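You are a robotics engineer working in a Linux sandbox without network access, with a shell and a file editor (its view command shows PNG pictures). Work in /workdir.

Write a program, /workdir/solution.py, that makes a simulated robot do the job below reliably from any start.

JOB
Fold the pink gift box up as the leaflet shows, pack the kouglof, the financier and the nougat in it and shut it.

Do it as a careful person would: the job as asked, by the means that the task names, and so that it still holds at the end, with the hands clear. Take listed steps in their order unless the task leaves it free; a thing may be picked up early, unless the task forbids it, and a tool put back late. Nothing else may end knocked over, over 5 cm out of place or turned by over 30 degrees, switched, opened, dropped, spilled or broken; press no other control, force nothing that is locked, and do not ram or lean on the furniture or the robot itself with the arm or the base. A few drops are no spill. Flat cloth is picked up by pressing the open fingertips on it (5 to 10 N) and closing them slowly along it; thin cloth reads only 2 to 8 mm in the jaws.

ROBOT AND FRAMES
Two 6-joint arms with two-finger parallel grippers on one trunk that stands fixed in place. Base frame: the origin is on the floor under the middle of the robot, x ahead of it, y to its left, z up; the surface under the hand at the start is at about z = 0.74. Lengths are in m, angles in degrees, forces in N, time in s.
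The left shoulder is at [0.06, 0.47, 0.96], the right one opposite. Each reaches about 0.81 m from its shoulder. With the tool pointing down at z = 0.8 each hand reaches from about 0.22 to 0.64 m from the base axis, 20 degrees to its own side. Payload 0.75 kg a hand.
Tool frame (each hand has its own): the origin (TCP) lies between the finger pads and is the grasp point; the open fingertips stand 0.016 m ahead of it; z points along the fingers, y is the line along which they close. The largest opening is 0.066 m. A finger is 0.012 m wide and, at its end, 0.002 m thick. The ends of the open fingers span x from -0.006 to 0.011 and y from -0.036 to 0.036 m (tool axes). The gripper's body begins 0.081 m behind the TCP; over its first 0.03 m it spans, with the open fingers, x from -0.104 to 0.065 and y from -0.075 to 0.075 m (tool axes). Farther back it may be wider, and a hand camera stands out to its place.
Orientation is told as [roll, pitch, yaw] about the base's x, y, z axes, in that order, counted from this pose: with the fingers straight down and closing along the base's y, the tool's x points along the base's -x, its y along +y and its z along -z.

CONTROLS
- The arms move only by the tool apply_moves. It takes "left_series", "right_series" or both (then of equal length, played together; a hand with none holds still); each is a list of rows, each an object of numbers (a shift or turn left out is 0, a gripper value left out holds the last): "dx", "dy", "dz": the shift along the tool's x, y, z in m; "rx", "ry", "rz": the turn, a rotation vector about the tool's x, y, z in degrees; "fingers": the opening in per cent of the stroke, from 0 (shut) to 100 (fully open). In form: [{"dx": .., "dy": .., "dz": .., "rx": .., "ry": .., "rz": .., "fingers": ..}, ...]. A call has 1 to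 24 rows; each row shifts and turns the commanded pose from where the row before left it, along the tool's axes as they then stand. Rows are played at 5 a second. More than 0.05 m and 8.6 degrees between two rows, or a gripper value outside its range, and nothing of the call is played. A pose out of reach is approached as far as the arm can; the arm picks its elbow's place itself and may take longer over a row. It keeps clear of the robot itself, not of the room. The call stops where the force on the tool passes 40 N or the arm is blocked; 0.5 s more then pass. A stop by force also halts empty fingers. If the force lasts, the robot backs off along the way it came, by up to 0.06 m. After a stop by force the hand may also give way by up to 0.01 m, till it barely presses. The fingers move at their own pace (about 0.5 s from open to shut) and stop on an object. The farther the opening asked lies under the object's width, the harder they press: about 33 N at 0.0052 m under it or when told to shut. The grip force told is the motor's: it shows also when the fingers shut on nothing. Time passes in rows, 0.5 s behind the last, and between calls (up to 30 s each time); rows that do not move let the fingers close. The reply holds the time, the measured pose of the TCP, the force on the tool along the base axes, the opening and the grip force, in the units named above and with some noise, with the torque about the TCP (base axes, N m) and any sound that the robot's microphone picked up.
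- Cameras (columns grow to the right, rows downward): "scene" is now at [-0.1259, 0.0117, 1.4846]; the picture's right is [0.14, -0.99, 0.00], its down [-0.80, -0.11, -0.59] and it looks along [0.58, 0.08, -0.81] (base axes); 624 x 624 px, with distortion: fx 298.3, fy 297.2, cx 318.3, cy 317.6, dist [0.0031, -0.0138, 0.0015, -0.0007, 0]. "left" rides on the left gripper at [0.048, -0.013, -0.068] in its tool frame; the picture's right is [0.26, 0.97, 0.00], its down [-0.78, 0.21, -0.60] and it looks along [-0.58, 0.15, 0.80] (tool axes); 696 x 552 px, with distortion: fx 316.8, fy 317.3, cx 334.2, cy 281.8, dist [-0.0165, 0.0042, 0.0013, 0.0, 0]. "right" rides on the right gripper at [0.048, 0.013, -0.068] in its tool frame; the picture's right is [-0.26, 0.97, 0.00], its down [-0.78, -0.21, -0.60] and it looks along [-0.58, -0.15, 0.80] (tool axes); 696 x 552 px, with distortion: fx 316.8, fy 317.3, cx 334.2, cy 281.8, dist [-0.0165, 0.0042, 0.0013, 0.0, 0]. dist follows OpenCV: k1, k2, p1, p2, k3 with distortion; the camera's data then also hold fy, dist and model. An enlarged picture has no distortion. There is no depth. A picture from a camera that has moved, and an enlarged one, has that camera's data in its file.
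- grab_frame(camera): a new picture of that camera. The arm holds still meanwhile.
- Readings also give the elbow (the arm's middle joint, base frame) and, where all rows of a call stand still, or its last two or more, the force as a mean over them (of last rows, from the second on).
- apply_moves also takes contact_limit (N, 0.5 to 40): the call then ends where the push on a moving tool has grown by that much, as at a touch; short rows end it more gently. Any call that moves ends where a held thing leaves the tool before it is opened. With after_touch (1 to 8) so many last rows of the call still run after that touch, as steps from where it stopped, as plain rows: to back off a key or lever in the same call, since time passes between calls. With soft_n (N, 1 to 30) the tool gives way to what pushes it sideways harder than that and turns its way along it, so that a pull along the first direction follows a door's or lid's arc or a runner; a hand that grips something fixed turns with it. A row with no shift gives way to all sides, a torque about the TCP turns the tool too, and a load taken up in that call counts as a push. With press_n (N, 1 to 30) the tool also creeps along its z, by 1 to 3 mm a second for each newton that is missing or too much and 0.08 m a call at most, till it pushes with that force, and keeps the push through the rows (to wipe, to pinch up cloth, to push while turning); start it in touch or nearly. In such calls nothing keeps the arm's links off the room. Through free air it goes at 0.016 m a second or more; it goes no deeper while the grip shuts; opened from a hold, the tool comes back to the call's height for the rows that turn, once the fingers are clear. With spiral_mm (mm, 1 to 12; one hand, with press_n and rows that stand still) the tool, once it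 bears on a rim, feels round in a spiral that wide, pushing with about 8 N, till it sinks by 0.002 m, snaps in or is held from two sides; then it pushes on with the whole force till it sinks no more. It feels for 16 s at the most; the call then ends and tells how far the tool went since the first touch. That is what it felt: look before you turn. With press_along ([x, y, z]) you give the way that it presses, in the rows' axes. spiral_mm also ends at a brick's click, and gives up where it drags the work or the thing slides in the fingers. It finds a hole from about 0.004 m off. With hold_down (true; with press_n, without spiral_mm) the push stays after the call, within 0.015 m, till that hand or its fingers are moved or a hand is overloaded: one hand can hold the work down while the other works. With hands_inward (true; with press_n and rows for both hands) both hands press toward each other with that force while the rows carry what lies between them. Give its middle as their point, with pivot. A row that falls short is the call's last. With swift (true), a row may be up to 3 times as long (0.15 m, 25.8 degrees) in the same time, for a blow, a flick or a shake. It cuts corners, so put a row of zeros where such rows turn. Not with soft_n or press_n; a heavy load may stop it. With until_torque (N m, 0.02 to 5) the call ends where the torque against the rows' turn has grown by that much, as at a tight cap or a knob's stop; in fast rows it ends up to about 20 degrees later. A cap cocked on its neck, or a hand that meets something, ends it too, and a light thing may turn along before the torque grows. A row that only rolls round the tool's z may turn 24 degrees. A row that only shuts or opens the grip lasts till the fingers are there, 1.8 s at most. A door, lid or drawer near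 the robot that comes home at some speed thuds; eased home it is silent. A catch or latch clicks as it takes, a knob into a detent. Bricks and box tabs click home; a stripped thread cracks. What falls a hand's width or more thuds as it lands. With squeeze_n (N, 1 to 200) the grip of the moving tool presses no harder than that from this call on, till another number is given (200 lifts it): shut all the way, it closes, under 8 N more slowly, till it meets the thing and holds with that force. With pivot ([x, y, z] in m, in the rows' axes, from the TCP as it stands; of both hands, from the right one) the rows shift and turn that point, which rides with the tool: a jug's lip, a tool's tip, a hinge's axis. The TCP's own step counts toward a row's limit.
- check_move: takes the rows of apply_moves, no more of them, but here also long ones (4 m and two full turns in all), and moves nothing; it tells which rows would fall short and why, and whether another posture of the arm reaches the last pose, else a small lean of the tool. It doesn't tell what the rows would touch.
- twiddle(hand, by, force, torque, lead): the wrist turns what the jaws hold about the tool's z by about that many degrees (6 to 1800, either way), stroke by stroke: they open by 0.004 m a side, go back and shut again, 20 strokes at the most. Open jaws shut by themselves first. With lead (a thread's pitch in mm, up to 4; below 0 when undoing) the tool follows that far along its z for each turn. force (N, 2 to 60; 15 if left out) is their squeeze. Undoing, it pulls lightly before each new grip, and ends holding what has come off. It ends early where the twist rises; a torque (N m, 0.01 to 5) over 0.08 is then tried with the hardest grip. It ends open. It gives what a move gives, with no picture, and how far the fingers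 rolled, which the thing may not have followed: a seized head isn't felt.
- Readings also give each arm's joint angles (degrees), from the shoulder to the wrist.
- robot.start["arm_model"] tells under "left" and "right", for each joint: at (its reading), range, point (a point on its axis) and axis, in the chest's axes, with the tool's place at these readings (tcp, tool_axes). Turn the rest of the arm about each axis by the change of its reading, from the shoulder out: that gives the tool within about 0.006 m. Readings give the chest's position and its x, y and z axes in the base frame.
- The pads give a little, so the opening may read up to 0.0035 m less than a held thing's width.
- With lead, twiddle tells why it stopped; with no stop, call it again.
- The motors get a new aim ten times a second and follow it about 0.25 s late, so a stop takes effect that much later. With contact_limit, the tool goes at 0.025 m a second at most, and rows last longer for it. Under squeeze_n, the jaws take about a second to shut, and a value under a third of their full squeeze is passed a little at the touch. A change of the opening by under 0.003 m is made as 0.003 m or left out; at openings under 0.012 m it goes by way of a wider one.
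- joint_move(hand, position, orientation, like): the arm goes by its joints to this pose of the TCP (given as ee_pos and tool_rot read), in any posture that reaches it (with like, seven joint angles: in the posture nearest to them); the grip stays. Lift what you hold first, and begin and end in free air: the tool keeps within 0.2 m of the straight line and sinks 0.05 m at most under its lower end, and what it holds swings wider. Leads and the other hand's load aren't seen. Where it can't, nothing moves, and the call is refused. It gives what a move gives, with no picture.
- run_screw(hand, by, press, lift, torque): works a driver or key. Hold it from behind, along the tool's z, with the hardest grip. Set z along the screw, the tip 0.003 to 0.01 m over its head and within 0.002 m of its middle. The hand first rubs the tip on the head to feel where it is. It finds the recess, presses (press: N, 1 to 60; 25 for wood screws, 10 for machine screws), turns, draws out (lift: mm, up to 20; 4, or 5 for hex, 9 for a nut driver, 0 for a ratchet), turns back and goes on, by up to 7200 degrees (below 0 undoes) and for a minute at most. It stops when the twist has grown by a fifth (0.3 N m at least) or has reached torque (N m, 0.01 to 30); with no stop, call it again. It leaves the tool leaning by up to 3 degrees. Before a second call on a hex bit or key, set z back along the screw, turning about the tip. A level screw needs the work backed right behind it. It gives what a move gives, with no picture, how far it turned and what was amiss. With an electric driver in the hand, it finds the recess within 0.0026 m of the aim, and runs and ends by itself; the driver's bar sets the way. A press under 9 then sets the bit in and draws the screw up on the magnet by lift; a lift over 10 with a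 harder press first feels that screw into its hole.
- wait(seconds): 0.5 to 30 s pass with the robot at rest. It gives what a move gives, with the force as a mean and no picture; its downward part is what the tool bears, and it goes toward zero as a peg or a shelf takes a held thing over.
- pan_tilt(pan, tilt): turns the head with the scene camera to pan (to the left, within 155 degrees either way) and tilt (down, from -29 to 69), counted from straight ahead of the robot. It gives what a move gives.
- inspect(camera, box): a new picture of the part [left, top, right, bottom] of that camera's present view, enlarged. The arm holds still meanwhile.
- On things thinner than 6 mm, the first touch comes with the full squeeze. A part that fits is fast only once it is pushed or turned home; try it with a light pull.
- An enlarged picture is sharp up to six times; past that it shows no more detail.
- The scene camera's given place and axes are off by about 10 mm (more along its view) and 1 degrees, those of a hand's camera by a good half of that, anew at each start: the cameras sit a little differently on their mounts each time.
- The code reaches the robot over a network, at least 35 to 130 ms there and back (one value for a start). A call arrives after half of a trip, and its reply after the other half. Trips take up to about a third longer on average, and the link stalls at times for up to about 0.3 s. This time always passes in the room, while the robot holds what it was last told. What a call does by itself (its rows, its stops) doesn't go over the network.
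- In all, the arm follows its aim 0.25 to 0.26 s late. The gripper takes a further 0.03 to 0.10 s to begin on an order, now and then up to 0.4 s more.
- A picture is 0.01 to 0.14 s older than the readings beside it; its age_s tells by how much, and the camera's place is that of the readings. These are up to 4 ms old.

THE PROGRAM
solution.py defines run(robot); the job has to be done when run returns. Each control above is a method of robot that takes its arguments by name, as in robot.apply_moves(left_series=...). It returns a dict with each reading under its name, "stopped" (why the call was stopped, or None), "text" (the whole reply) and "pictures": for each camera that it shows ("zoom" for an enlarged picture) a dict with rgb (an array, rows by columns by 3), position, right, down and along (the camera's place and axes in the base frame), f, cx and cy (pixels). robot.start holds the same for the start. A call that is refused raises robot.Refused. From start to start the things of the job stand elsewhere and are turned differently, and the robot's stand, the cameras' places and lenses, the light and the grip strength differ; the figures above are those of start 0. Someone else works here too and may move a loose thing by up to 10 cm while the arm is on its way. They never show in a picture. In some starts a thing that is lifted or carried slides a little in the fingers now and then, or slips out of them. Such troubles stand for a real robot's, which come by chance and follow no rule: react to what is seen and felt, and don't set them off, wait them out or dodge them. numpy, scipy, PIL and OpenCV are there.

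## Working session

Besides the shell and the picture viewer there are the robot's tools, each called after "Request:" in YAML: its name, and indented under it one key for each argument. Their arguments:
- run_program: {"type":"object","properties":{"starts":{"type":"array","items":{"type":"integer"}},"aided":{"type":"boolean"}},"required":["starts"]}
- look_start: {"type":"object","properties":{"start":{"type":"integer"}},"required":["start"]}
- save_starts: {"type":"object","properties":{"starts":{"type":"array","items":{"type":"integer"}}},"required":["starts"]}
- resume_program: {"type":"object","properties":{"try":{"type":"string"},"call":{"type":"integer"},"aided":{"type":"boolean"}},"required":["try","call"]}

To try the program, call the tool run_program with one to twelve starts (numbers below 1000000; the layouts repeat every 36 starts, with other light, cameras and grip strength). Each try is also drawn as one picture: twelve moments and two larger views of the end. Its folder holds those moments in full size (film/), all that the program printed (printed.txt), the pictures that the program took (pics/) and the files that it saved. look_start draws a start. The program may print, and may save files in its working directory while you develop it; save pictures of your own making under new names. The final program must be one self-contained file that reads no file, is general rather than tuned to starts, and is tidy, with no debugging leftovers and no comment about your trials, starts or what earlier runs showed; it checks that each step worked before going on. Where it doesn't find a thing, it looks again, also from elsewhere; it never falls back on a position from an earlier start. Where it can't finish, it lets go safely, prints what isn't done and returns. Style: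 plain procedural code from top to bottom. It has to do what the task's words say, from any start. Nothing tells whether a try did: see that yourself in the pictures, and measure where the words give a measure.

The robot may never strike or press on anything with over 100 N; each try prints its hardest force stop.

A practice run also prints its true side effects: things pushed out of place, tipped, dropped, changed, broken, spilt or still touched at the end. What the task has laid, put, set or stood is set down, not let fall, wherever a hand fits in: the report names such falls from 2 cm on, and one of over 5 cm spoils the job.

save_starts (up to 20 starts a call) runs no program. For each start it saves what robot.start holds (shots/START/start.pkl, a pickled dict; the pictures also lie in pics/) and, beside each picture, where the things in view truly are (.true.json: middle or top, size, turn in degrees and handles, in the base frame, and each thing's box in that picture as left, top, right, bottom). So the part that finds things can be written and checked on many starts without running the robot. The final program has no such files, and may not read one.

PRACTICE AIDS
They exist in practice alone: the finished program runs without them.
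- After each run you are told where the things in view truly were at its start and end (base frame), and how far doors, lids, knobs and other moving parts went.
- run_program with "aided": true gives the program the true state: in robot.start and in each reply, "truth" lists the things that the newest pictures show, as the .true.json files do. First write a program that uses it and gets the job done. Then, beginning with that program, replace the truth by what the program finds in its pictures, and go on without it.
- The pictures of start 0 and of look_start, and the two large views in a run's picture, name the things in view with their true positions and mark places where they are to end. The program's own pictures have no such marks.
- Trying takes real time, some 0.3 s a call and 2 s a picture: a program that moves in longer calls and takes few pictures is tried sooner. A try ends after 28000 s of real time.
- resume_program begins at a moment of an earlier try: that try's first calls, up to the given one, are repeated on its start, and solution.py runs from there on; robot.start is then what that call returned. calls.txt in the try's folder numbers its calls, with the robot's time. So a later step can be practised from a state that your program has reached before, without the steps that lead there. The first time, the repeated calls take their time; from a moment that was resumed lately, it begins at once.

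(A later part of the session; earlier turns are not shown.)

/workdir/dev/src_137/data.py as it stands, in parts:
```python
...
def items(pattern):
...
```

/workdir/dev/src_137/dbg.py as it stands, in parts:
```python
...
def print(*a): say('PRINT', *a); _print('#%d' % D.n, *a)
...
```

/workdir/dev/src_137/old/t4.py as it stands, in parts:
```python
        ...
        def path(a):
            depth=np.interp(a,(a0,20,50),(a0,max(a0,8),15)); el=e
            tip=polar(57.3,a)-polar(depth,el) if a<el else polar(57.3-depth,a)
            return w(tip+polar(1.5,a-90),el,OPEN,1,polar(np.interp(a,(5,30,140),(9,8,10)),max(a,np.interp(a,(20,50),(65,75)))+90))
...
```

View /tmp/o.png

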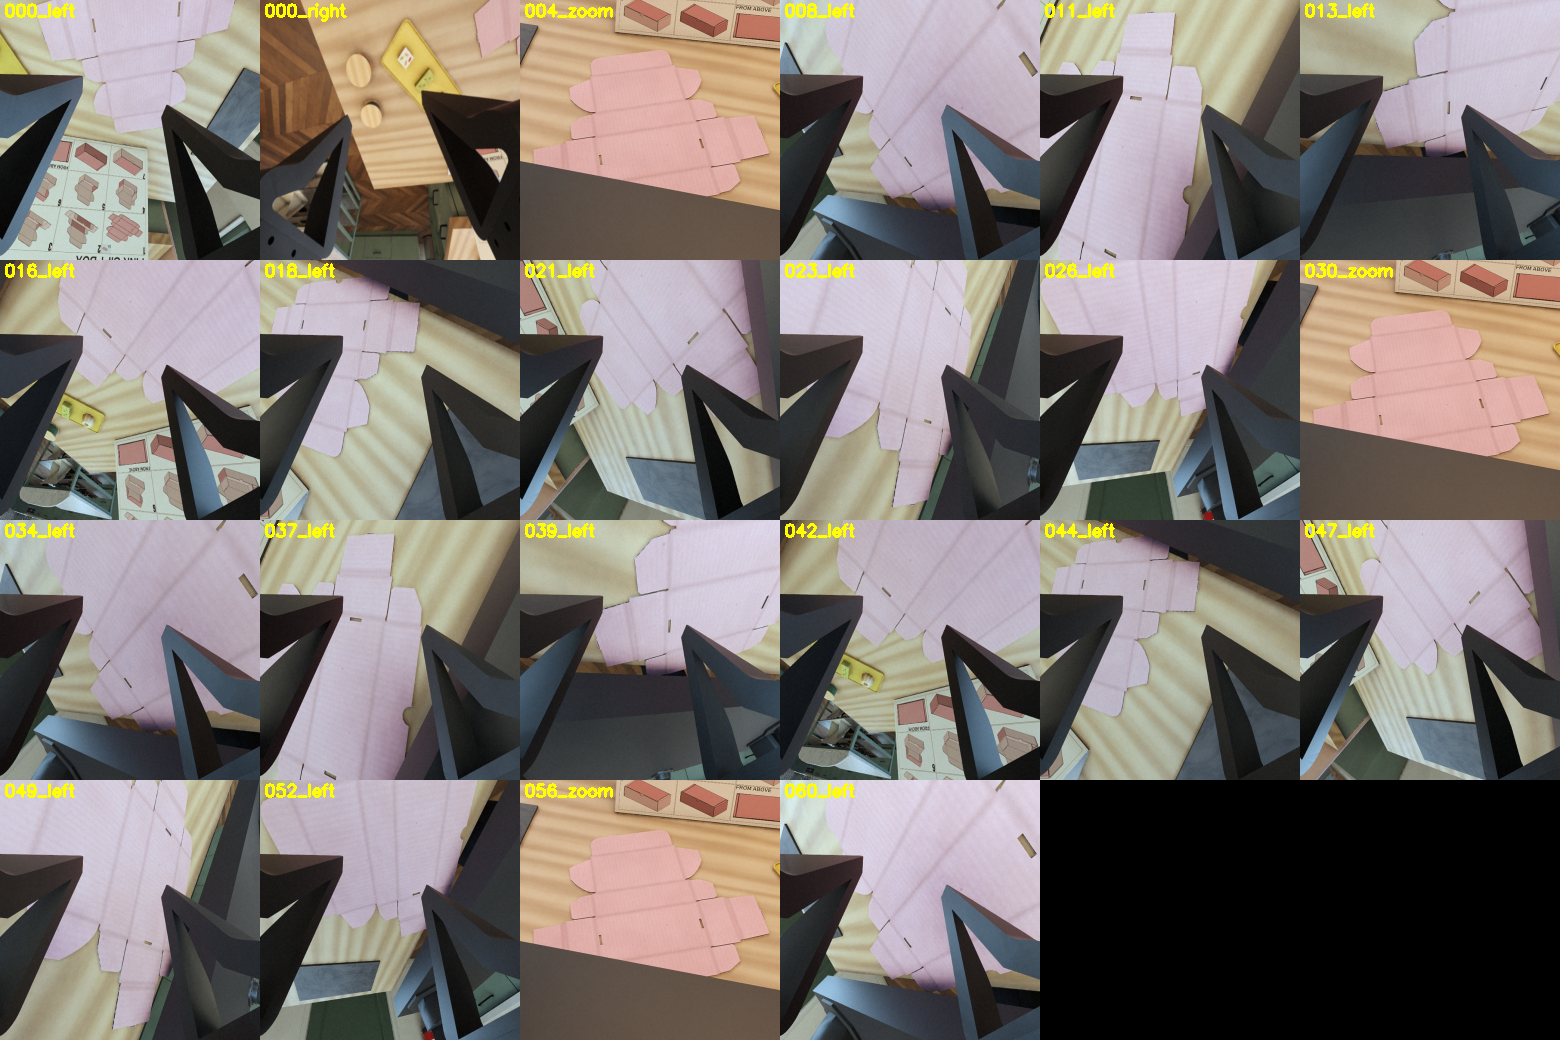

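```bash
cd /workdir/src; wc -l *.py; cat b_see.py
```

```text
   328 a_base.py
   407 b_see.py
   137 bz_things.py
   117 c_cal.py
    36 chk.py
    80 cy_station.py
   118 cz_room.py
   190 d_ops.py
    16 data.py
    17 data2.py
   143 dbg.py
    61 dry.py
   392 e_fold.py
    25 evo.py
    12 exn.py
   261 f_pack.py
   324 g_job.py
    22 lay.py
    14 mv.py
     4 off.py
    16 remark.py
    10 sheet.py
    23 smap.py
    19 sum.py
    11 v1.py
    13 vw.py
  2796 total


# ---------------------------------------------------------------- box model

def panel_table():
    """Each panel's parent, a point on its hinge, the way it points and its outline, on the flat blank."""
    def mirrored(half):
        return half + [(-u, v) for u, v in reversed(half)]

    panels = {
        "floor": (None, (0, 0), (0, 1), mirrored([(108.2, -51.5), (108.2, 51.5)])),
        "front": ("floor", (0, -51.5), (0, -1),
                  mirrored([(4, -98.6), (9, -102.5), (11, -108.8), (105.3, -108.8), (105.3, -51.5)])),
        "back": ("floor", (0, 51.5), (0, 1), mirrored([(105.3, 51.5), (105.3, 109.3)])),
        "lid": ("back", (0, 109.3), (0, 1), mirrored([(97.3, 109.3), (97.3, 209)])),
        "flap": ("lid", (0, 209), (0, 1),
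                 mirrored([(92.2, 209), (92.2, 238), (89.5, 249), (82, 257.5), (70, 260.8)])),
    }
    ear = [(105.3, 54.3), (148.5, 54.3), (152.5, 58), (152.5, 91), (127.3, 105.2), (105.3, 106.7)]
    wing = [(97.3, 111.5), (105, 113), (117, 119.5), (130, 132.5), (145.7, 154.5), (145.7, 185.5), (97.3, 202)]
    for side, s in (("left", -1), ("right", 1)):
        for name, parent, hinge, outline in (
                ("front ear", "front", 105.3, [(u, -v) for u, v in reversed(ear)]),
                ("back ear", "back", 105.3, ear),
                ("wing", "lid", 97.3, wing),
                ("outer", "floor", 108.2, [(108.2, -52.5), (166.3, -52.5), (166.3, 52.5), (108.2, 52.5)]),
                ("top", side + " outer", 166.3, [(166.3, -48.5), (173.2, -48.5), (173.2, 48.5), (166.3, 48.5)]),
                ("inner", side + " top", 173.2, [(173.2, -48.3), (229, -46), (229, -9.5), (231.5, -9.5),
                                                 (231.5, 9.5), (229, 9.5), (229, 46), (173.2, 48.3)])):
            panels[side + " " + name] = (parent, (s * hinge, 0), (s, 0), [(s * u, v) for u, v in outline[::s]])
    return {name: SimpleNamespace(parent=parent, hinge=vec(*hinge, CARD / 2), outward=vec(*outward, 0),
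                                  outline=np.array([(u, v, CARD / 2) for u, v in outline]))
            for name, (parent, hinge, outward, outline) in panels.items()}


PANELS = panel_table()
HINGES = list(PANELS)[1:]


def placements(box):
    """For each panel, the rotation and shift that take it from the flat blank into the room."""
    placed = {"floor": (turn(Z, box["yaw"]), vec(box["x"], box["y"], TABLE))}
    for name in HINGES:
        panel = PANELS[name]
        axes, shift = placed[panel.parent]
        fold = turn(vec(panel.outward[1], -panel.outward[0], 0), box[name])
        placed[name] = axes @ fold, shift + axes @ (panel.hinge - fold @ panel.hinge)
    return placed


def flat_box(x, y, yaw):
    return {"x": x, "y": y, "yaw": yaw, **dict.fromkeys(HINGES, 0.0)}


def corners(box):
    return [PANELS[name].outline @ axes.T + shift for name, (axes, shift) in placements(box).items()]


def at(u, v, z):
    """A point of the box frame, in the room."""
    return vec(state.box["x"], state.box["y"], TABLE) + along(u, v, z)


def along(u, v, z):
    """A direction of the box frame, in the room."""
    return turn(Z, state.box["yaw"]) @ vec(u, v, z)


def silhouette(outlines, shape):
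    mask = np.zeros(shape[:2], np.uint8)
    for outline in outlines:
        cv2.fillPoly(mask, [np.round(outline * 8).astype(np.int32)], 1, shift=3)
    return mask


PANEL_MAPS = np.array([silhouette([2 * panel.outline[:, :2] + 540], (1080, 1080)) for panel in PANELS.values()], bool)


def on_panel(number, points):
    """Whether points of the flat blank lie on a panel."""
    cells = np.clip(np.round(2 * points[..., :2] + 540), 0, 1079).astype(int)
    return PANEL_MAPS[number, cells[..., 1], cells[..., 0]]


def border_samples(spacing=5.0):
    """Points on the panels' borders: their panel's number, place and outward direction on the flat blank."""
    samples = []
    for number, panel in enumerate(PANELS.values()):
        for a, b in zip(panel.outline, np.roll(panel.outline, -1, axis=0)):
            count, normal = int(np.linalg.norm(b - a) / spacing), unit(np.cross(b - a, Z))
            normal *= -1 if on_panel(number, (a + b) / 2 + normal) else 1
            samples += [(number, *(a + (b - a) * (i + 0.5) / count), *normal) for i in range(count)]
    samples = np.array(samples)
    return samples[:, 0].astype(int), samples[:, 1:4], samples[:, 4:]


BORDER_PANEL, BORDER_POINT, BORDER_NORMAL = border_samples()
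BORDER_CUT = ~np.any([on_panel(number, BORDER_POINT + BORDER_NORMAL) for number in range(len(PANELS))], axis=0)
BORDER_HINGE = ~BORDER_CUT & (np.sum(BORDER_NORMAL * [list(PANELS.values())[n].outward for n in BORDER_PANEL], axis=1) < -0.99)


def stacked(box):
    return [np.array(part) for part in zip(*placements(box).values())]


def border(box, eye, chosen=slice(None)):
    """Border points on the faces that look toward `eye`, with the outward direction and the face's normal at each."""
    axes, shifts = (part[BORDER_PANEL[chosen]] for part in stacked(box))
    points = np.einsum("nij,nj->ni", axes, BORDER_POINT[chosen]) + shifts
    faces = axes[:, :, 2] * np.sign(np.sum((eye - points) * axes[:, :, 2], axis=1, keepdims=True))
    return points + faces * CARD / 2, np.einsum("nij,nj->ni", axes, BORDER_NORMAL[chosen]), faces


def first_hit(box, eye, points):
    """The share of the way from the eye to each point at which the line of sight meets the card."""
    axes, shifts = stacked(box)
    origins, rays = np.einsum("pi,pij->pj", eye - shifts, axes)[:, None], (points - eye) @ axes
    shares = (CARD / 2 - origins[..., 2]) / (rays[..., 2] + 1e-9)
    hits = on_panel(np.arange(len(axes))[:, None], origins + rays * shares[..., None])
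    return np.where(hits, shares, np.inf).min(0)


# ---------------------------------------------------------------- pictures

def colour_maps(rgb):
    """For each pixel: how surely it is the card's pink, whether it is the robot's grey, its shade, whether the robot is near."""
    red, green, blue = np.moveaxis(np.log(rgb + 8), -1, 0)
    tint = blue - green + 0.75 * (red - green)
    wood = tint[(rgb[..., 0] > 0.6 * np.percentile(rgb[..., 0], 90)) & (tint > -0.28)]
    contrast = np.clip((262 - rgb[..., 1]) / 45, 0.3, 1)
    level = (np.percentile(wood, 12) + 0.02) * contrast if wood.size else 0
    grey = (red - blue < np.interp(rgb[..., 0], (70, 130), (0.36, 0.05))) & (rgb[..., 1] < 215)
    pink = np.clip((tint - level - 0.05 * contrast) / (0.13 * contrast), 0, 1) * ~grey
    robot = cv2.dilate(cv2.erode(np.uint8(grey), np.ones((5, 5))), np.ones((17, 17)))
    return np.dstack([pink, grey, green, robot]).astype(np.float32)


def as_view(picture, camera):
    """A picture with its lens and told place; for a hand's camera also its place in the tool."""
    left, _, right = np.linalg.svd(np.array([picture["right"], picture["down"], picture["along"]]).T)
    rgb = cv2.GaussianBlur(picture["rgb"].astype(np.float32), (0, 0), 0.7)
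    view = SimpleNamespace(camera=camera, rgb=rgb, colours=colour_maps(rgb),
                           told=(1000 * np.array(picture["position"]), left @ right),
                           focal=vec(picture["f"], picture.get("fy", picture["f"])),
                           centre=vec(picture["cx"], picture["cy"]), dist=picture.get("dist", [0] * 5))
    if camera in HANDS:
        point, axes = read_pose(camera)
        view.joints = read_joints(camera)
        view.told = axes.T @ (view.told[0] - point), axes.T @ view.told[1]
    view.pose = camera_pose(view)
    return view


def camera_pose(view, mount=None, offset=None):
    mount = state.mounts[view.camera] if mount is None else mount
    point, axes = view.told[0] + view.told[1] @ mount[3:], view.told[1] @ turn(mount[:3], 1)
    if view.camera not in HANDS:
        return point, axes
    tips, tool = forward(view.camera, view.joints + (state.arms[view.camera].offset if offset is None else offset))
    return tips + tool @ point, tool @ axes


def project(view, points, pose=None):
    origin, axes = pose or view.pose
    local = (points - origin) @ axes
    x, y = np.moveaxis(np.clip(local[..., :2] / np.maximum(local[..., 2:], 1), -1.8, 1.8), -1, 0)
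    k1, k2, p1, p2, k3 = view.dist
    r2 = np.minimum(x * x + y * y, 2.4)
    gain = 1 + k1 * r2 + k2 * r2 ** 2 + k3 * r2 ** 3
    return view.centre + view.focal * np.stack([x * gain + 2 * p1 * x * y + p2 * (r2 + 2 * x * x),
                                                y * gain + p1 * (r2 + 2 * y * y) + 2 * p2 * x * y], -1)


def sample(image, pixels):
    pixels = pixels.astype(np.float32)
    return cv2.remap(image, pixels[..., 0], pixels[..., 1], cv2.INTER_LINEAR, borderMode=cv2.BORDER_CONSTANT)


def photograph(camera):
    return as_view(call("grab_frame", camera=camera)["pictures"][camera], camera)


def overviews():
    """Pictures of the whole table, with the head turned further for each."""
    for pan in (10, -8, 28):
        call("pan_tilt", pan=pan, tilt=53)
        state.overview = photograph("scene")
        yield state.overview


def close_up(points, margin=25):
    """An enlarged picture of the head camera that holds these points."""
    pixels = project(state.overview, np.asarray(points))
    low, high = pixels.min(0), pixels.max(0)
    size = state.overview.rgb.shape[0]
    half = int(min(max(52, (high - low).max() / 2 + margin / 3), size / 2 - 1))
    u, v = np.clip((low + high) / 2, half, size - half).astype(int).tolist()
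    reply = call("inspect", camera="scene", box=[u - half, v - half, u + half, v + half])
    return as_view(reply["pictures"]["zoom"], "scene")


def search(view, box, reach, turns, cell=4.0):
    """The shift and turn on the table that lay the box's silhouette best on the pink in a picture."""
    eye, size = view.pose[0], int(310 / cell)
    span = int(reach / cell) + size
    grid = np.arange(-span, span + 1) * cell
    gx, gy = np.meshgrid(box["x"] + grid, box["y"] + grid)
    pixels = project(view, np.dstack([gx, gy, np.full_like(gx, TABLE + CARD)]))
    score = sample(2 * view.colours[..., 0] + view.colours[..., 1] - 1, pixels)
    found = []
    for yaw in box["yaw"] + np.asarray(turns):
        shadows = [eye[:2] + (c[:, :2] - eye[:2]) * (eye[2] - TABLE - CARD) / (eye[2] - c[:, 2:])
                   for c in corners({**box, "yaw": yaw})]
        inside = silhouette([(s - (box["x"], box["y"])) / cell + size for s in shadows], (2 * size + 1,) * 2)
        around = cv2.dilate(inside, np.ones((13, 13), np.uint8))
        template = 2 * inside.astype(np.float32) - around
        _, best, _, (i, j) = cv2.minMaxLoc(cv2.matchTemplate(score, template, cv2.TM_CCORR))
        found.append((best / around.sum(), grid[i + size], grid[j + size], yaw))
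    quality, dx, dy, yaw = max(found)
    return {**box, "x": box["x"] + dx, "y": box["y"] + dy, "yaw": yaw}, quality


def expected_edges(view, box, pose=None):
    """The border samples that a picture should show, with their pixels and normals there.

    Where a sample stands before more card, `inside` is set, and `lag` tells how far off in pixels the change of shade lies.
    """
    pose = pose or view.pose
    points, outward, faces = border(box, pose[0])
    sight = (pose[0] - points) / np.linalg.norm(pose[0] - points, axis=1, keepdims=True)
    across = np.cross(sight, np.cross(outward, faces))
    across *= np.sign(np.sum(across * outward, axis=1, keepdims=True)) / np.linalg.norm(across, axis=1, keepdims=True)
    own, near, far = first_hit(box, pose[0], np.r_[points - 3 * outward, points + 3 * across, points + 6 * across]).reshape(3, -1)
    folds = np.array([0] + [box[name] for name in HINGES])[BORDER_PANEL] * BORDER_HINGE
    free = np.isinf(near) & np.isinf(far)
    inside = np.isfinite(near) & np.isfinite(far) & ((near > 1.008) | (np.abs(np.abs(folds) - 62) < 42) & (near > 0.99))
    chosen = np.flatnonzero((own > 1) & (np.sum(faces * sight, axis=1) > 0.1) & (free | inside))
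    concave = np.sign(np.sum(faces * stacked(box)[0][BORDER_PANEL, :, 2], axis=1))
    lag = -CARD / 2 * (faces * (BORDER_CUT & (np.sum(outward * sight, axis=1) > 0))[:, None]
                       + outward * (concave * np.tan(np.radians(np.clip(folds, -100, 100)) / 2))[:, None])
    pixels, tangents, aside, lag = project(view, (points + [0 * lag, np.cross(outward, faces), across, lag])[:, chosen], pose)
    normals = (tangents - pixels)[:, ::-1] * (1, -1) / (np.linalg.norm(tangents - pixels, axis=1, keepdims=True) + 1e-9)
    normals *= np.sign(np.sum(normals * (aside - pixels), axis=1, keepdims=True))
    return SimpleNamespace(chosen=chosen, pixels=pixels, normals=normals, inside=inside[chosen],
                           lag=np.sum((lag - pixels) * normals, axis=1) * inside[chosen])


def edge_profiles(view, edges, reach):
    """Offsets along the edges' normals, how clearly an edge shows at each, and whether the robot is in the way there."""
    offsets = np.arange(-reach - 5, reach + 5.1, 0.5)
    if not len(edges.chosen):
        return offsets[10:-10], *np.zeros((2, 0, len(offsets) - 20))
    across = edges.pixels[:, None] + edges.normals[:, None] * (offsets + edges.lag[:, None])[..., None]
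    pink, grey, shade, robot = np.moveaxis(sample(view.colours, across), -1, 0)

    def at_offset(profile, pixels):
        return profile[:, 10 + int(2 * pixels):len(offsets) - 10 + int(2 * pixels)]

    ending = (sum(at_offset(pink, d) for d in (-3, -1.5, -0.5)) - at_offset(pink, 0.5) - 2 * at_offset(pink, 1.5)) / 3
    slope = np.abs(np.gradient(shade, axis=1))
    change = sum(at_offset(slope, d) * (3 - abs(d)) for d in np.arange(-2.5, 2.6, 0.5)) / 3
    change = np.maximum(change - 2 * (at_offset(slope, -5) + at_offset(slope, 5)) - 0.03, 0)
    change *= np.minimum(at_offset(pink, -5), at_offset(pink, 5)) / (change + 0.08)
    hidden = np.where(edges.inside[:, None], np.maximum(at_offset(grey, -5), at_offset(grey, 5)),
                      np.minimum(at_offset(grey, 1.5), at_offset(grey, 3)))
    strength = np.where(edges.inside[:, None], change, np.maximum(ending, 0.6 * change)) * (1 - hidden)
    return offsets[10:-10], strength, np.maximum(hidden, at_offset(robot, 0))


def find_edges(view, box, reach, pose=None):
    """Where edges show near the expected ones: sample numbers, pixels and normals."""
    edges = expected_edges(view, box, pose)
    offsets, strength, _ = edge_profiles(view, edges, reach)
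    best = np.argmax(strength - 0.3 * np.abs(offsets) / reach, axis=1)
    weights = np.maximum(strength - 0.3, 0) ** 2 * (np.abs(offsets - offsets[best, None]) < 2.2)
    found = weights.max(1) > 0.02
    shifts = weights[found] @ offsets / weights[found].sum(1)
    return edges.chosen[found], edges.pixels[found] + edges.normals[found] * shifts[:, None], edges.normals[found]


def evidence(view, box):
    """For each expected edge: how clearly it shows and how surely it should; and the edges themselves."""
    edges = expected_edges(view, box)
    _, strength, hidden = edge_profiles(view, edges, 2)
    strength = strength.max(1, initial=0)
    return strength, np.maximum(1 - hidden.max(1, initial=0), strength > 0.3), edges


def agreement(view, box):
    """The expected edges that the picture bears out, less a share of those that it belies."""
    strength, due, edges = evidence(view, box)
    return np.sum(strength - due * np.where(edges.inside, 0.25, 0.35))


def edge_errors(view, box, edges, pose=None):
    pose = pose or view.pose
    chosen, pixels, normals = edges
    return np.sum((project(view, border(box, pose[0], chosen)[0], pose) - pixels) * normals, axis=1)


def robust_fit(errors, spread, noise, guess=0, rounds=10):
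    """Parameters, near zero by `spread`, that make the errors small; outliers count little."""
    def residuals(x):
        e = errors(x * spread) / noise
        return np.r_[np.sign(e) * np.sqrt(np.log1p(e * e)), x]

    return least_squares(residuals, guess / spread, max_nfev=rounds, xtol=1e-3).x * spread


def fit_box(view, box, spreads, reaches=(14, 7, 4, 3)):
    """Fit the named entries of the box to a picture."""
    names, spread, start = list(spreads), vec(*spreads.values()), dict(box)

    def changed(x):
        return {**start, **{name: start[name] + d for name, d in zip(names, x)}}

    x = np.zeros(len(names))
    for reach in reaches:
        edges = find_edges(view, changed(x), reach)
        if len(edges[0]) < 12:
            return start
        x = robust_fit(lambda x: edge_errors(view, changed(x), edges), spread, max(1.0, reach / 4), x)
    return changed(x)


RANGES = {"front": (0, 150), "back": (0, 150), "lid": (-50, 93), "flap": (-25, 125), "ear": (-45, 160),
          "wing": (-10, 175), "outer": (0, 92), "top": (0, 100), "inner": (0, 125)}
FOLLOWERS = {"back": "lid", "lid": "flap", **{side + part: side + " inner" for side in HANDS for part in (" outer", " top")}}


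def doubtful(view, box):
    """The hinges that carry a panel whose edges a picture does not bear out."""
    strength, due, edges = evidence(view, box)
    missed = np.bincount(BORDER_PANEL[edges.chosen], np.maximum(due - 0.5, 0) * np.where(strength > 0.3, -0.6, 2), len(PANELS))
    names = {name for name, count in zip(PANELS, missed) if count > 3}
    for name in reversed(HINGES):
        if name in names:
            names.add(PANELS[name].parent)
    return [name for name in HINGES if name in names]


def sweep(view, box, name, low, high, toll=0):
    """The box with one hinge at the angle that fits a picture best; a turn has to gain more than `toll`.

    The panel that follows may go along or keep its direction.
    """
    follower = FOLLOWERS.get(name)

    def merit(guess):
        change = abs(guess[name] - box[name])
        return agreement(view, guess) - change / 40 - toll * min(1, change / 12)

    guesses = [{**box, name: angle} for angle in np.arange(low, high + 1, 1.5 if name in ("back", "lid") else 3)]
    if follower:
        low, high = RANGES[follower.split()[-1]]
        guesses += [{**guess, follower: angle} for guess in guesses
                    for angle in [box[follower] + box[name] - guess[name]] if low < angle < high]
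    return max([box] + guesses, key=merit)


def refined(view, box, loose):
    spreads = {"x": 6, "y": 6, "yaw": 3, **{name: 1.5 for name in HINGES if abs(box[name]) > 1.5 and name not in state.locked}}
    return fit_box(view, box, {**spreads, **dict.fromkeys(loose, 4)}, (8, 4, 3))


def read_box(view, box, loose):
    """The box as a picture shows it.  The hinges named in `loose` may be anywhere within their ranges."""
    for _ in range(3):
        box = rough = fit_box(view, box, {"x": 6, "y": 6, "yaw": 3}, (14, 7))
        for name, (low, high) in loose.items():
            box = sweep(view, box, name, low, high)
        box = refined(view, box, loose)
        if spread_of(place(box) - place(rough)) < 6:
            break
    return box


def revised(view, box, suspects=()):
    """The box with those hinges set right that a picture shows to have turned unawares."""
    names = suspects
    for _ in range(5):
        guesses = [(sweep(view, box, name, *RANGES[name.split()[-1]], 5), name)
                   for name in sorted({*names, *doubtful(view, box)} - state.locked)]
        guesses = [(agreement(view, guess), name, guess) for guess, name in guesses if abs(guess[name] - box[name]) > 3]
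        if not guesses:
            break
        _, name, guess = max(guesses)
        box = refined(view, guess, [name, FOLLOWERS.get(name, name)])
        names = [other for _, other, _ in guesses if other != name]
    return box


def fit_camera(view, box, reaches):
    """The camera's pose as the flat blank's outline tells it, and the edges that tell so."""
    pose = view.pose
    for reach in reaches:
        edges = find_edges(view, box, reach, pose)
        if len(edges[0]) < 30:
            return None

        def changed(x, start=pose):
            return start[0] + x[3:], start[1] @ turn(x[:3], 1)

        pose = changed(robust_fit(lambda x: edge_errors(view, box, edges, changed(x)), vec(3, 3, 3, 15, 15, 15),
                                  max(0.7, reach / 5)))
    good = np.abs(edge_errors(view, box, edges, pose)) < 1.5
    return tuple(part[good] for part in edges) if good.sum() > max(30, 0.6 * len(good)) else None
```

```bash
cd /workdir/src; cat c_cal.py; cat bz_things.py
```

```text
# ---------------------------------------------------------------- calibration

MOUNT_SPREAD = {"scene": vec(1, 1, 1, 8, 8, 12), "left": vec(0.6, 0.6, 0.6, 4, 4, 6), "right": vec(0.6, 0.6, 0.6, 4, 4, 6)}
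OFFSET_SPREAD = vec(1.5, 1.5, 1.5, 3, 3, 3)
SEARCH_MIDDLE = 360, 160


def park_key(hand):
    return key((270, 430 * HANDS[hand], 985), TOOL_DOWN, OPEN)


def find_blank():
    """Look for the flat blank on the whole table."""
    for view in overviews():
        box, quality = search(view, flat_box(*SEARCH_MIDDLE, -90), 260, range(-180, 180, 4))
        if quality > 0.3:
            return box
    raise Trouble("the flat box is not in sight")


def survey_poses(hand, count):
    """Poses, as unlike as may be, from which a hand's camera looks down on the blank."""
    far = max(540, max(c[:, 0].max() for c in corners(state.box)) - 20)
    aims, around, found = ((-130, 50), (0, 110), (130, 50), (-150, -30), (150, -30)), range(0, 360, 45), []
    for (u, v), height, azimuth, tilt, spin in itertools.product(aims, (95, 165), around, (12, 30, 46), around):
        axes = tool_axes(direction(azimuth, tilt), direction(spin, 90))
        sight = axes @ unit((-0.3, 0, 0.95))
        if sight[2] > -0.78:
            continue
        pose = at(u, v, 0) + sight * height / sight[2], axes
        wrist = pose[0] - axes @ WRIST_TO_TIPS
        q = inverse(hand, pose)
        if (reachable(hand, pose, 14) and abs(q[3]) < 95 and q[4] > 25 and pose[0][0] > 235
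                and max(wrist[0], pose[0][0] + 60) + 50 < far and np.linalg.norm(wrist - shoulder(hand)) > 260):
            found.append(q)
    if len(found) < 3 * count:
        raise Trouble("the %s hand cannot look at the blank" % hand)
    found = np.array(found)
    scaled = found / (25, 35, 60, 35, 35, 90)
    picked = [np.argmin(np.abs(scaled - np.median(scaled, axis=0)).sum(1))]
    while len(picked) < count:
        picked.append(np.argmax(np.linalg.norm(scaled[:, None] - scaled[picked], axis=2).min(1)))
    return [forward(hand, q) for q in sorted(found[picked], key=lambda q: q[5] + q[3] / 2)]


def adjust(shots):
    """Fit the joints' offsets, the cameras' mounts and the blank's place to all edges seen so far."""
    cameras, boxes = list(state.mounts), list({id(box): box for _, box, _ in shots}.values())
    spread = np.r_[np.concatenate([MOUNT_SPREAD[c] for c in cameras]), OFFSET_SPREAD, OFFSET_SPREAD,
                   np.tile((30, 30, 4), len(boxes))]
    starts = [vec(box["x"], box["y"], box["yaw"]) for box in boxes]

    def apply(x):
        state.mounts = dict(zip(cameras, x[:18].reshape(3, 6)))
        for hand, offset in zip(HANDS, x[18:30].reshape(2, 6)):
            state.arms[hand].offset = offset
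        for box, start, change in zip(boxes, starts, x[30:].reshape(-1, 3)):
            box["x"], box["y"], box["yaw"] = start + change
        for view, _, _ in shots:
            view.pose = camera_pose(view)

    def errors(x):
        apply(x)
        return np.concatenate([edge_errors(*shot) for shot in shots])

    x = np.zeros(len(spread))
    for noise in (12, 4, 2):
        x = robust_fit(errors, spread, noise, x, 15)
    apply(x)


def survey_shot(view, box):
    """Match one picture with the flat blank, though its camera's place is known only roughly."""
    told = view.pose
    seen, _ = search(view, box, 70, range(-12, 13, 2))
    back = turn(Z, box["yaw"] - seen["yaw"])
    view.pose = back @ (told[0] - (seen["x"], seen["y"], 0)) + (box["x"], box["y"], 0), back @ told[1]
    edges = fit_camera(view, box, (24, 14, 8, 4, 3))
    view.pose = told
    return edges and (view, box, edges)


def calibrate(hand):
    """Learn where the hand really is from how its camera sees the flat blank."""
    for _ in range(3):
        box = state.box = find_blank()
        shots = [survey_shot(close_up(np.vstack(corners(box))), box)]
        for pose in survey_poses(hand, 8):
            play({hand: swing(hand, key(*pose, OPEN)) + [key(*pose, OPEN)]})
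            shots.append(survey_shot(photograph(hand), box))
        play({hand: swing(hand, park_key(hand))})
        shots = [shot for shot in shots if shot]
        if len(shots) > 4 and spread_of(place(find_blank()) - place(box)) < 17:
            break
    else:
        raise Trouble("the %s hand's camera does not make out the flat box" % hand)
    state.shots += shots
    adjust(state.shots)
    state.box, state.overview.pose = dict(box), camera_pose(state.overview)
    for name in HANDS:
        resume_from_here(name)
        anchor(name)


def begin(robot):
    """Set the state up and take both hands out of the head camera's view."""
    state.robot, state.reading, state.shots = robot, robot.start, []
    state.box, state.obstacles = flat_box(*SEARCH_MIDDLE, -90), np.zeros((0, 3))
    state.carrying, state.holds, state.clicks, state.locked, state.standing = None, {}, 0, set(), set()
    state.wish, state.station, state.bad_places, state.choices, state.bad_choices = None, None, [], [], []
    state.arms = {hand: SimpleNamespace(offset=np.zeros(6), opening=OPEN, idle=0, held_at=0) for hand in HANDS}
    for hand in HANDS:
        resume_from_here(hand)
    state.mounts = {camera: np.zeros(6) for camera in MOUNT_SPREAD}
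    play({hand: swing(hand, park_key(hand)) for hand in HANDS})


# ---------------------------------------------------------------- the other things on the table

CAKES = {"financier": vec(56, 28, 18), "kouglof": vec(46, 46, 23), "nougat": vec(32, 32, 21)}
DISH_TOP = TABLE + 4


def top_view(view, image, centre, reach, cell):
    """A level square about `centre` as an image shows it; its columns grow with x, its rows with y."""
    grid = cell * np.arange(-(reach // cell), reach // cell + 1)
    points = centre + np.dstack([*np.meshgrid(grid, grid), np.zeros((len(grid),) * 2)])
    return sample(image, project(view, points)), points


def rectangle(centre, length, width, yaw):
    return centre + np.array([(1, 1, 0), (1, -1, 0), (-1, -1, 0), (-1, 1, 0)]) * (length / 2, width / 2, 0) @ turn(Z, yaw).T


def slopes(image, blur):
    smooth = cv2.GaussianBlur(image.astype(np.float32), (0, 0), blur)
    return np.dstack(np.gradient(smooth))


def cake_pattern(name, yaw, cell, slant):
    """The outline of a cake's top, and of its sides if its foot shows shifted by `slant`."""
    half = int(44 / cell)
    if name == "kouglof":
        radius = cell * np.hypot(*np.mgrid[-half:half + 1, -half:half + 1])
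        shape = np.interp(radius, (5, 8, 15, 21), (-1.5, 1, 1, 0))
    else:
        top = rectangle(0, *(CAKES[name][:2] - 1), yaw)[:, :2]
        outline = cv2.convexHull(np.float32(np.r_[top, top + slant[:2]]))[:, 0]
        shape = silhouette([outline / cell + half], (2 * half + 1,) * 2)
    edges = slopes(shape, 1)
    return edges / np.linalg.norm(edges, axis=2).sum()


def match_cake(view, name, near, reach):
    """The cake in a picture, within `reach` of a place: how well it matches (up to 1), its foot and its yaw."""
    height, cell, sight = CAKES[name][2], 1 if reach < 60 else 2, view.pose[0] - near
    rgb, points = top_view(view, view.rgb, near + Z * height, reach + 44, cell)
    red, green, blue = np.moveaxis(np.log(rgb + 25), -1, 0)
    blur = 2.2 if name == "financier" and sight[2] < 300 else 1.2
    edges = slopes(4 * (green - red) if name == "financier" else np.minimum(green, blue), blur / cell) / cell
    edges /= np.maximum(np.linalg.norm(edges, axis=2, keepdims=True), 0.025)
    found, half = [], int(44 / cell)
    slants = [0 * sight] + [np.clip(0.9 * height * sight / sight[2], -14, 14)] * (name == "financier")
    for yaw, slant in itertools.product(range(0, {"financier": 180, "kouglof": 1, "nougat": 90}[name], 3 * cell), slants):
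        _, best, _, (i, j) = cv2.minMaxLoc(cv2.matchTemplate(edges, cake_pattern(name, yaw, cell, slant), cv2.TM_CCORR))
        found.append(SimpleNamespace(quality=best, foot=points[j + half, i + half] - Z * height, yaw=yaw))
    return max(found, key=lambda cake: cake.quality)


def largest_patch(mask, points):
    """The table points of a mask's largest connected part, thin lines left out."""
    count, labels, stats, _ = cv2.connectedComponentsWithStats(cv2.morphologyEx(np.uint8(mask), cv2.MORPH_OPEN, np.ones((5, 5))))
    return points[labels == 1 + np.argmax(stats[1:, cv2.CC_STAT_AREA])] if count > 1 else np.zeros((0, 3))


def filled(centre, length, width, yaw, spacing=12):
    """Points that cover a level rectangle."""
    sides = [np.linspace(-size / 2, size / 2, 2 + int(size / spacing)) for size in (length, width)]
    return centre + np.array(list(itertools.product(*sides, [0]))) @ turn(Z, yaw).T


def bounding_rectangle(points, height):
    centre, size, yaw = cv2.minAreaRect(points[:, :2].astype(np.float32))
    return vec(*centre, TABLE + height), *size, yaw


def survey_table():
    """Find the dish, the slate and the leaflet, which the box and the hands have to keep clear of."""
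    for view in overviews():
        layers, points = top_view(view, np.dstack([view.rgb, view.colours[..., 0]]), vec(450, 100, TABLE), 560, 3)
        red, green, blue = np.moveaxis(np.log(layers[..., :3] + 8), -1, 0)
        x, y = points[..., 0], points[..., 1]
        table = (x > 215) & (x < 740)
        tint = blue - green + 0.5 * (red - green)
        gold = (tint < np.median(tint[table]) - 0.22) & (red > np.median(red[table]) - 0.3)
        dish = largest_patch(table & (y < 150) & gold, points)
        if len(dish) * 9 > 12000:
            break
    else:
        raise Trouble("the cake dish is not in sight")
    centre, length, width, yaw = bounding_rectangle(dish, 5)
    state.dish = np.r_[filled(centre, length + 4, width + 4, yaw), filled(centre + 20 * Z, length - 50, width - 50, yaw)]
    state.fixtures = np.zeros((0, 3))
    slate = largest_patch((x > 290) & (x < 660) & (y > 300) & (red < np.median(red[table]) - 0.3), points)
    if len(slate):
        slate = slate[slate[:, 1] < slate[:, 1].min() + 50]
        state.fixtures = filled(vec(slate[:, 0].mean() - 10, slate[:, 1].min() + 40, TABLE + 5), 310, 84, 0)
    blank = silhouette([(c[:, :2] - points[0, 0, :2]) / 3 for c in corners(state.box)], x.shape)
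    drawings = (layers[..., 3] > 0.9) & (x > 500) & (y > -200) & (y < slate[:, 1].min(initial=600) - 30)
    drawings &= ~cv2.dilate(blank, np.ones((7, 7))).astype(bool)
    drawings = points[cv2.erode(np.uint8(drawings), np.ones((9, 9))) > 0]
    state.leaflet = drawings[:, 0].min() - 28 if len(drawings) else 700
    across = drawings[drawings[:, 0] < state.leaflet + 140, 1] if len(drawings) else vec(0, 300)
    sheet = [(state.leaflet + 0.2 * z, y, TABLE + z) for y in np.arange(across.min() - 40, across.max() + 50, 15)
             for z in range(0, 281, 20)]
    state.fixtures = np.r_[state.fixtures, sheet]
    state.obstacles = np.r_[state.fixtures, state.dish]


def support(view, box):
    """How much of the outline that should be in sight a picture bears out, up to 1."""
    strength, due, _ = evidence(view, box)
    return np.sum(strength > 0.3) / (8 + due.sum())


def look(loose=None, *alternatives, suspects=()):
    """Bring the box's model up to date.

    `loose` gives the range of each hinge that may have turned far, each alternative other angles that hinges may have taken;
    the hinges in `suspects` are checked even if the picture casts no doubt on them.
    """
    def picture(guesses):
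        return close_up(np.vstack([part for guess in guesses for part in corners(guess)]), 60)

    def best(boxes):
        return max(boxes, key=lambda box: agreement(view, box))

    guesses = [state.box, *[{**state.box, **angles} for angles in alternatives]]
    view = picture(guesses)
    box = best([read_box(view, guess, loose or {}) for guess in guesses])
    if support(view, box) > 0.7:
        box = revised(view, box, suspects)
    if support(view, box) < 0.78:
        overview = photograph("scene")
        guesses = [state.box, *[search(overview, guess, 130, range(-40, 41, 4))[0] for guess in (*guesses, box)]]
        view = picture(guesses)
        box = best([box] + [read_box(view, guess, loose or {}) for guess in guesses])
        guesses = [box, state.box] if support(view, box) < 0.7 else [box]
        box = best([revised(view, refined(view, guess, ()), suspects) for guess in guesses])
    if support(view, box) < 0.45:
        raise Trouble("the box is not in sight")
    state.box = box
```

```bash
cd /workdir; ls runs | tail -30; ls runs/137_start33 runs/137_start33/pics | head -70; cat runs/137_start33/printed.txt; cat runs/137_start31/printed.txt; cat src/data2.py src/data.py src/sheet.py; ls shots | wc -l
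```

```text
128_start60
129_start60
130_start60
131_start60
132_start22
132_start29
132_start43
132_start47
132_start48
132_start50
132_start55
132_start56
132_start58
132_start60
132_start63
132_start65
133_start48
134_start27
135_start27
136_start27
137_start30
137_start31
137_start32
137_start33
137_start34
137_start35
137_start57
137_start59
137_start61
137_start62
runs/137_start33:
calls.txt
film
film.png
pics
printed.txt
solution.py

runs/137_start33/pics:
000_left.json
000_left.png
000_right.json
000_right.png
000_scene.json
000_scene.png
003_scene.json
003_scene.png
004_zoom.json
004_zoom.png
008_left.json
008_left.png
011_left.json
011_left.png
013_left.json
013_left.png
016_left.json
016_left.png
018_left.json
018_left.png
021_left.json
021_left.png
023_left.json
023_left.png
026_left.json
026_left.png
029_scene.json
029_scene.png
030_zoom.json
030_zoom.png
034_left.json
034_left.png
037_left.json
037_left.png
039_left.json
039_left.png
042_left.json
042_left.png
044_left.json
044_left.png
047_left.json
047_left.png
049_left.json
049_left.png
052_left.json
052_left.png
055_scene.json
055_scene.png
056_zoom.json
056_zoom.png
060_left.json
060_left.png
063_left.json
063_left.png
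065_left.json
065_left.png
068_left.json
068_left.png
070_left.json
070_left.png
073_left.json
Not done: folding the box, packing the cakes, shutting the box (the left hand's camera does not make out the flat box).
Not done: folding the box, packing the cakes, shutting the box (the right hand's camera does not make out the flat box).
# logged pictures with truth
import pickle,glob,os
exec(open('/workdir/solution.py').read()); print=_print
state.arms={h:SimpleNamespace(offset=np.zeros(6)) for h in HANDS}
def views(pattern,first=0,stop=10**9):
    for d in sorted(glob.glob('/workdir/runs/'+pattern)):
        T={}; tb=None
        for f in sorted(glob.glob(d+'/log*.pkl')):
            for n,cam,pic,r,box,last,m,o in pickle.load(open(f,'rb'))[1]:
                for t in last: T[t['name']]=t
                if box: tb=truth_box(last,tb or box); tb.pop('tilt',0)
                if not first<=n<=stop: continue
                if pic['rgb'].ndim<3: pic={**pic,'rgb':cv2.imdecode(pic['rgb'],1)[...,::-1]}
                state.mounts=m; state.reading=r
                for h in HANDS: state.arms[h].offset=o[h]
                v=_as_view(pic,cam); v.name='%s#%d'%(d.split('/')[-1].replace('_start','.'),n); v.belief=box; v.T=dict(T); v.last=last; v.n=n; v.reading=r; v.truth=tb; v.raw=pic['rgb']
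                yield v
# dataset of head close-ups with truth
import pickle,glob,os
exec(open('/workdir/solution.py').read())
state.arms={h:SimpleNamespace(offset=np.zeros(6)) for h in HANDS}
def items(pattern):
    for d in sorted(glob.glob('/workdir/runs/'+pattern)):
        if not os.path.exists(d+'/log.pkl'): continue
        log,views=pickle.load(open(d+'/log.pkl','rb')); tb=None
        for n,cam,pic,r,box,last,m,o in views:
            if not box: continue
            tb=truth_box(last,tb or box)
            if cam!='scene' or not any(t['name']=='pink gift box' for t in last): continue
            state.mounts=m; v=_as_view(pic,'scene'); v.name='%s#%d'%(d.split('/')[-1].replace('_start','.'),n); v.belief=box; v.reading=r
            t=dict(tb); t.pop('tilt',0); v.truth=t; v.last=last
            yield v
def shifted(t): return {**t,'x':t['x']+8,'y':t['y']+2}
# sheet.py RUN first last [cols] [size]: the program's own pictures -> /tmp/o.png
import sys,glob,cv2,numpy as np,os
run,a,b=sys.argv[1],int(sys.argv[2]),int(sys.argv[3]); cols=int(sys.argv[4]) if len(sys.argv)>4 else 4; S=int(sys.argv[5]) if len(sys.argv)>5 else 320
fs=sorted((int(os.path.basename(f).split('_')[0]),f) for f in glob.glob('/workdir/runs/%s/pics/*.png'%run))
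out=[]
for n,f in fs:
    if a<=n<=b and ('scene' not in f or os.environ.get('ALL')):
        im=cv2.imread(f); im=cv2.resize(im,(S,S),interpolation=cv2.INTER_AREA); cv2.putText(im,os.path.basename(f)[:-4],(4,16),0,0.55,(0,255,255),2); out.append(im)
out=out[:cols*4]; out+=[np.zeros((S,S,3),'u1')]*(-len(out)%cols)
cv2.imwrite('/tmp/o.png',np.vstack([np.hstack(out[i:i+cols]) for i in range(0,len(out),cols)])); print(len(out))
20
```

```bash
cd /workdir/src; cat > /tmp/cast.py <<'E'
import glob,cv2,numpy as np,re,os
seen={}
for d in sorted(glob.glob('/workdir/runs/*_start*'),key=lambda d:int(os.path.basename(d).split('_')[0])):
    n=int(d.split('start')[1])
    if os.path.exists(d+'/pics/000_left.png') and os.path.exists(d+'/pics/003_scene.png'): seen[n]=d
ims=[]
for n,d in sorted(seen.items()):
    row=[]
    for cam in ('scene','left','right'):
        im=cv2.imread(d+'/pics/000_%s.png'%cam)[...,::-1].astype(float)
        # fingers region for hand cams
        row.append(np.median(im.reshape(-1,3),axis=0))
    print(n,os.path.basename(d),*[np.round(r).astype(int) for r in row])
E
python3 /tmp/cast.py; python3 sheet.py 137_start31 0 60 6 260
```

```text
0 089_start0 [118 105  86] [215 190 161] [229 187 137]
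1 089_start1 [92 77 66] [194 164 136] [175 146 107]
2 098_start2 [77 68 60] [167 138 118] [157 129 106]
3 089_start3 [73 60 48] [214 179 141] [199 155 110]
4 098_start4 [82 72 59] [229 189 159] [192 170 128]
5 089_start5 [83 73 61] [148 124 100] [204 169 132]
6 098_start6 [92 76 58] [180 143 118] [198 159 113]
7 089_start7 [103  90  77] [167 150 134] [195 159 125]
8 099_start8 [104  87  75] [179 147 127] [184 169 139]
9 099_start9 [100  88  74] [199 177 157] [186 148 117]
11 098_start11 [82 74 65] [165 137 114] [173 137 101]
12 099_start12 [74 65 57] [195 167 153] [174 147 121]
13 099_start13 [98 89 77] [176 140 107] [139 106  89]
14 099_start14 [95 80 68] [151 130 117] [199 160 129]
15 099_start15 [87 72 63] [179 152 125] [188 144 104]
16 089_start16 [119 104  95] [166 155 141] [202 172 136]
17 105_start17 [98 91 82] [165 133 113] [165 128  96]
18 099_start18 [97 86 76] [177 147 121] [130 126 117]
19 099_start19 [88 71 64] [177 159 142] [206 172 133]
20 115_start20 [73 66 58] [203 172 147] [120 107  82]
21 114_start21 [103  66  48] [198 178 166] [197 173 138]
22 132_start22 [75 65 59] [165 138 106] [200 162 122]
23 114_start23 [98 90 79] [202 192 170] [194 171 147]
24 115_start24 [93 73 59] [216 169 130] [182 144 102]
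25 114_start25 [102  87  77] [210 175 148] [191 152 110]
26 114_start26 [117  96  80] [206 163 137] [130  91  66]
27 115_start27 [87 75 62] [203 170 143] [189 161 128]
28 114_start28 [109  94  82] [182 155 133] [175 143 103]
29 132_start29 [98 83 69] [199 160 128] [206 172 120]
30 137_start30 [92 77 67] [160 132 108] [177 146 116]
31 137_start31 [137 118  98] [189 153 118] [164 155 114]
32 137_start32 [83 78 73] [190 161 138] [153 125 108]
33 137_start33 [102  85  70] [186 183 157] [121  87  66]
34 137_start34 [95 81 70] [166 153 138] [192 168 139]
35 137_start35 [97 87 76] [194 166 141] [188 158 116]
36 111_start36 [79 74 64] [191 164 146] [173 135  95]
37 111_start37 [126 111 101] [192 159 132] [232 192 152]
38 111_start38 [75 65 56] [182 159 140] [191 156 122]
39 111_start39 [90 81 69] [201 176 152] [181 154 123]
40 111_start40 [91 77 66] [180 159 139] [180 151 119]
41 111_start41 [100  85  73] [202 180 161] [195 172 144]
42 111_start42 [71 61 54] [170 150 125] [204 166 121]
43 132_start43 [102  93  82] [177 148 124] [191 149 107]
44 111_start44 [105  90  81] [150 133 115] [154 137 120]
45 111_start45 [109  96  80] [196 163 123] [208 174 130]
47 132_start47 [94 72 53] [184 147 117] [169 135  99]
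48 132_start48 [92 80 70] [166 147 129] [153 132 115]
49 105_start49 [129 105  85] [188 157 134] [166 131  94]
50 132_start50 [95 77 64] [188 151 122] [180 147  93]
51 105_start51 [91 76 65] [179 146 120] [181 146 114]
52 105_start52 [81 69 60] [190 146 119] [182 142 105]
53 111_start53 [85 74 65] [186 150 125] [151 120  89]
54 105_start54 [106  85  68] [157 123  96] [162 127 103]
55 132_start55 [86 65 51] [196 149 112] [168 127  84]
56 132_start56 [93 78 62] [200 164 136] [163 135  97]
57 137_start57 [79 75 72] [197 181 163] [195 171 140]
58 132_start58 [88 81 77] [172 161 154] [191 166 131]
59 137_start59 [76 74 68] [210 170 145] [101  78  68]
60 132_start60 [83 71 63] [208 173 137] [184 141 101]
61 137_start61 [131 114  98] [222 192 161] [189 153 115]
62 137_start62 [92 71 59] [174 145 120] [110  88  79]
63 132_start63 [94 78 63] [187 159 130] [185 133 109]
65 132_start65 [114 102  90] [197 158 129] [194 170 127]
24
```

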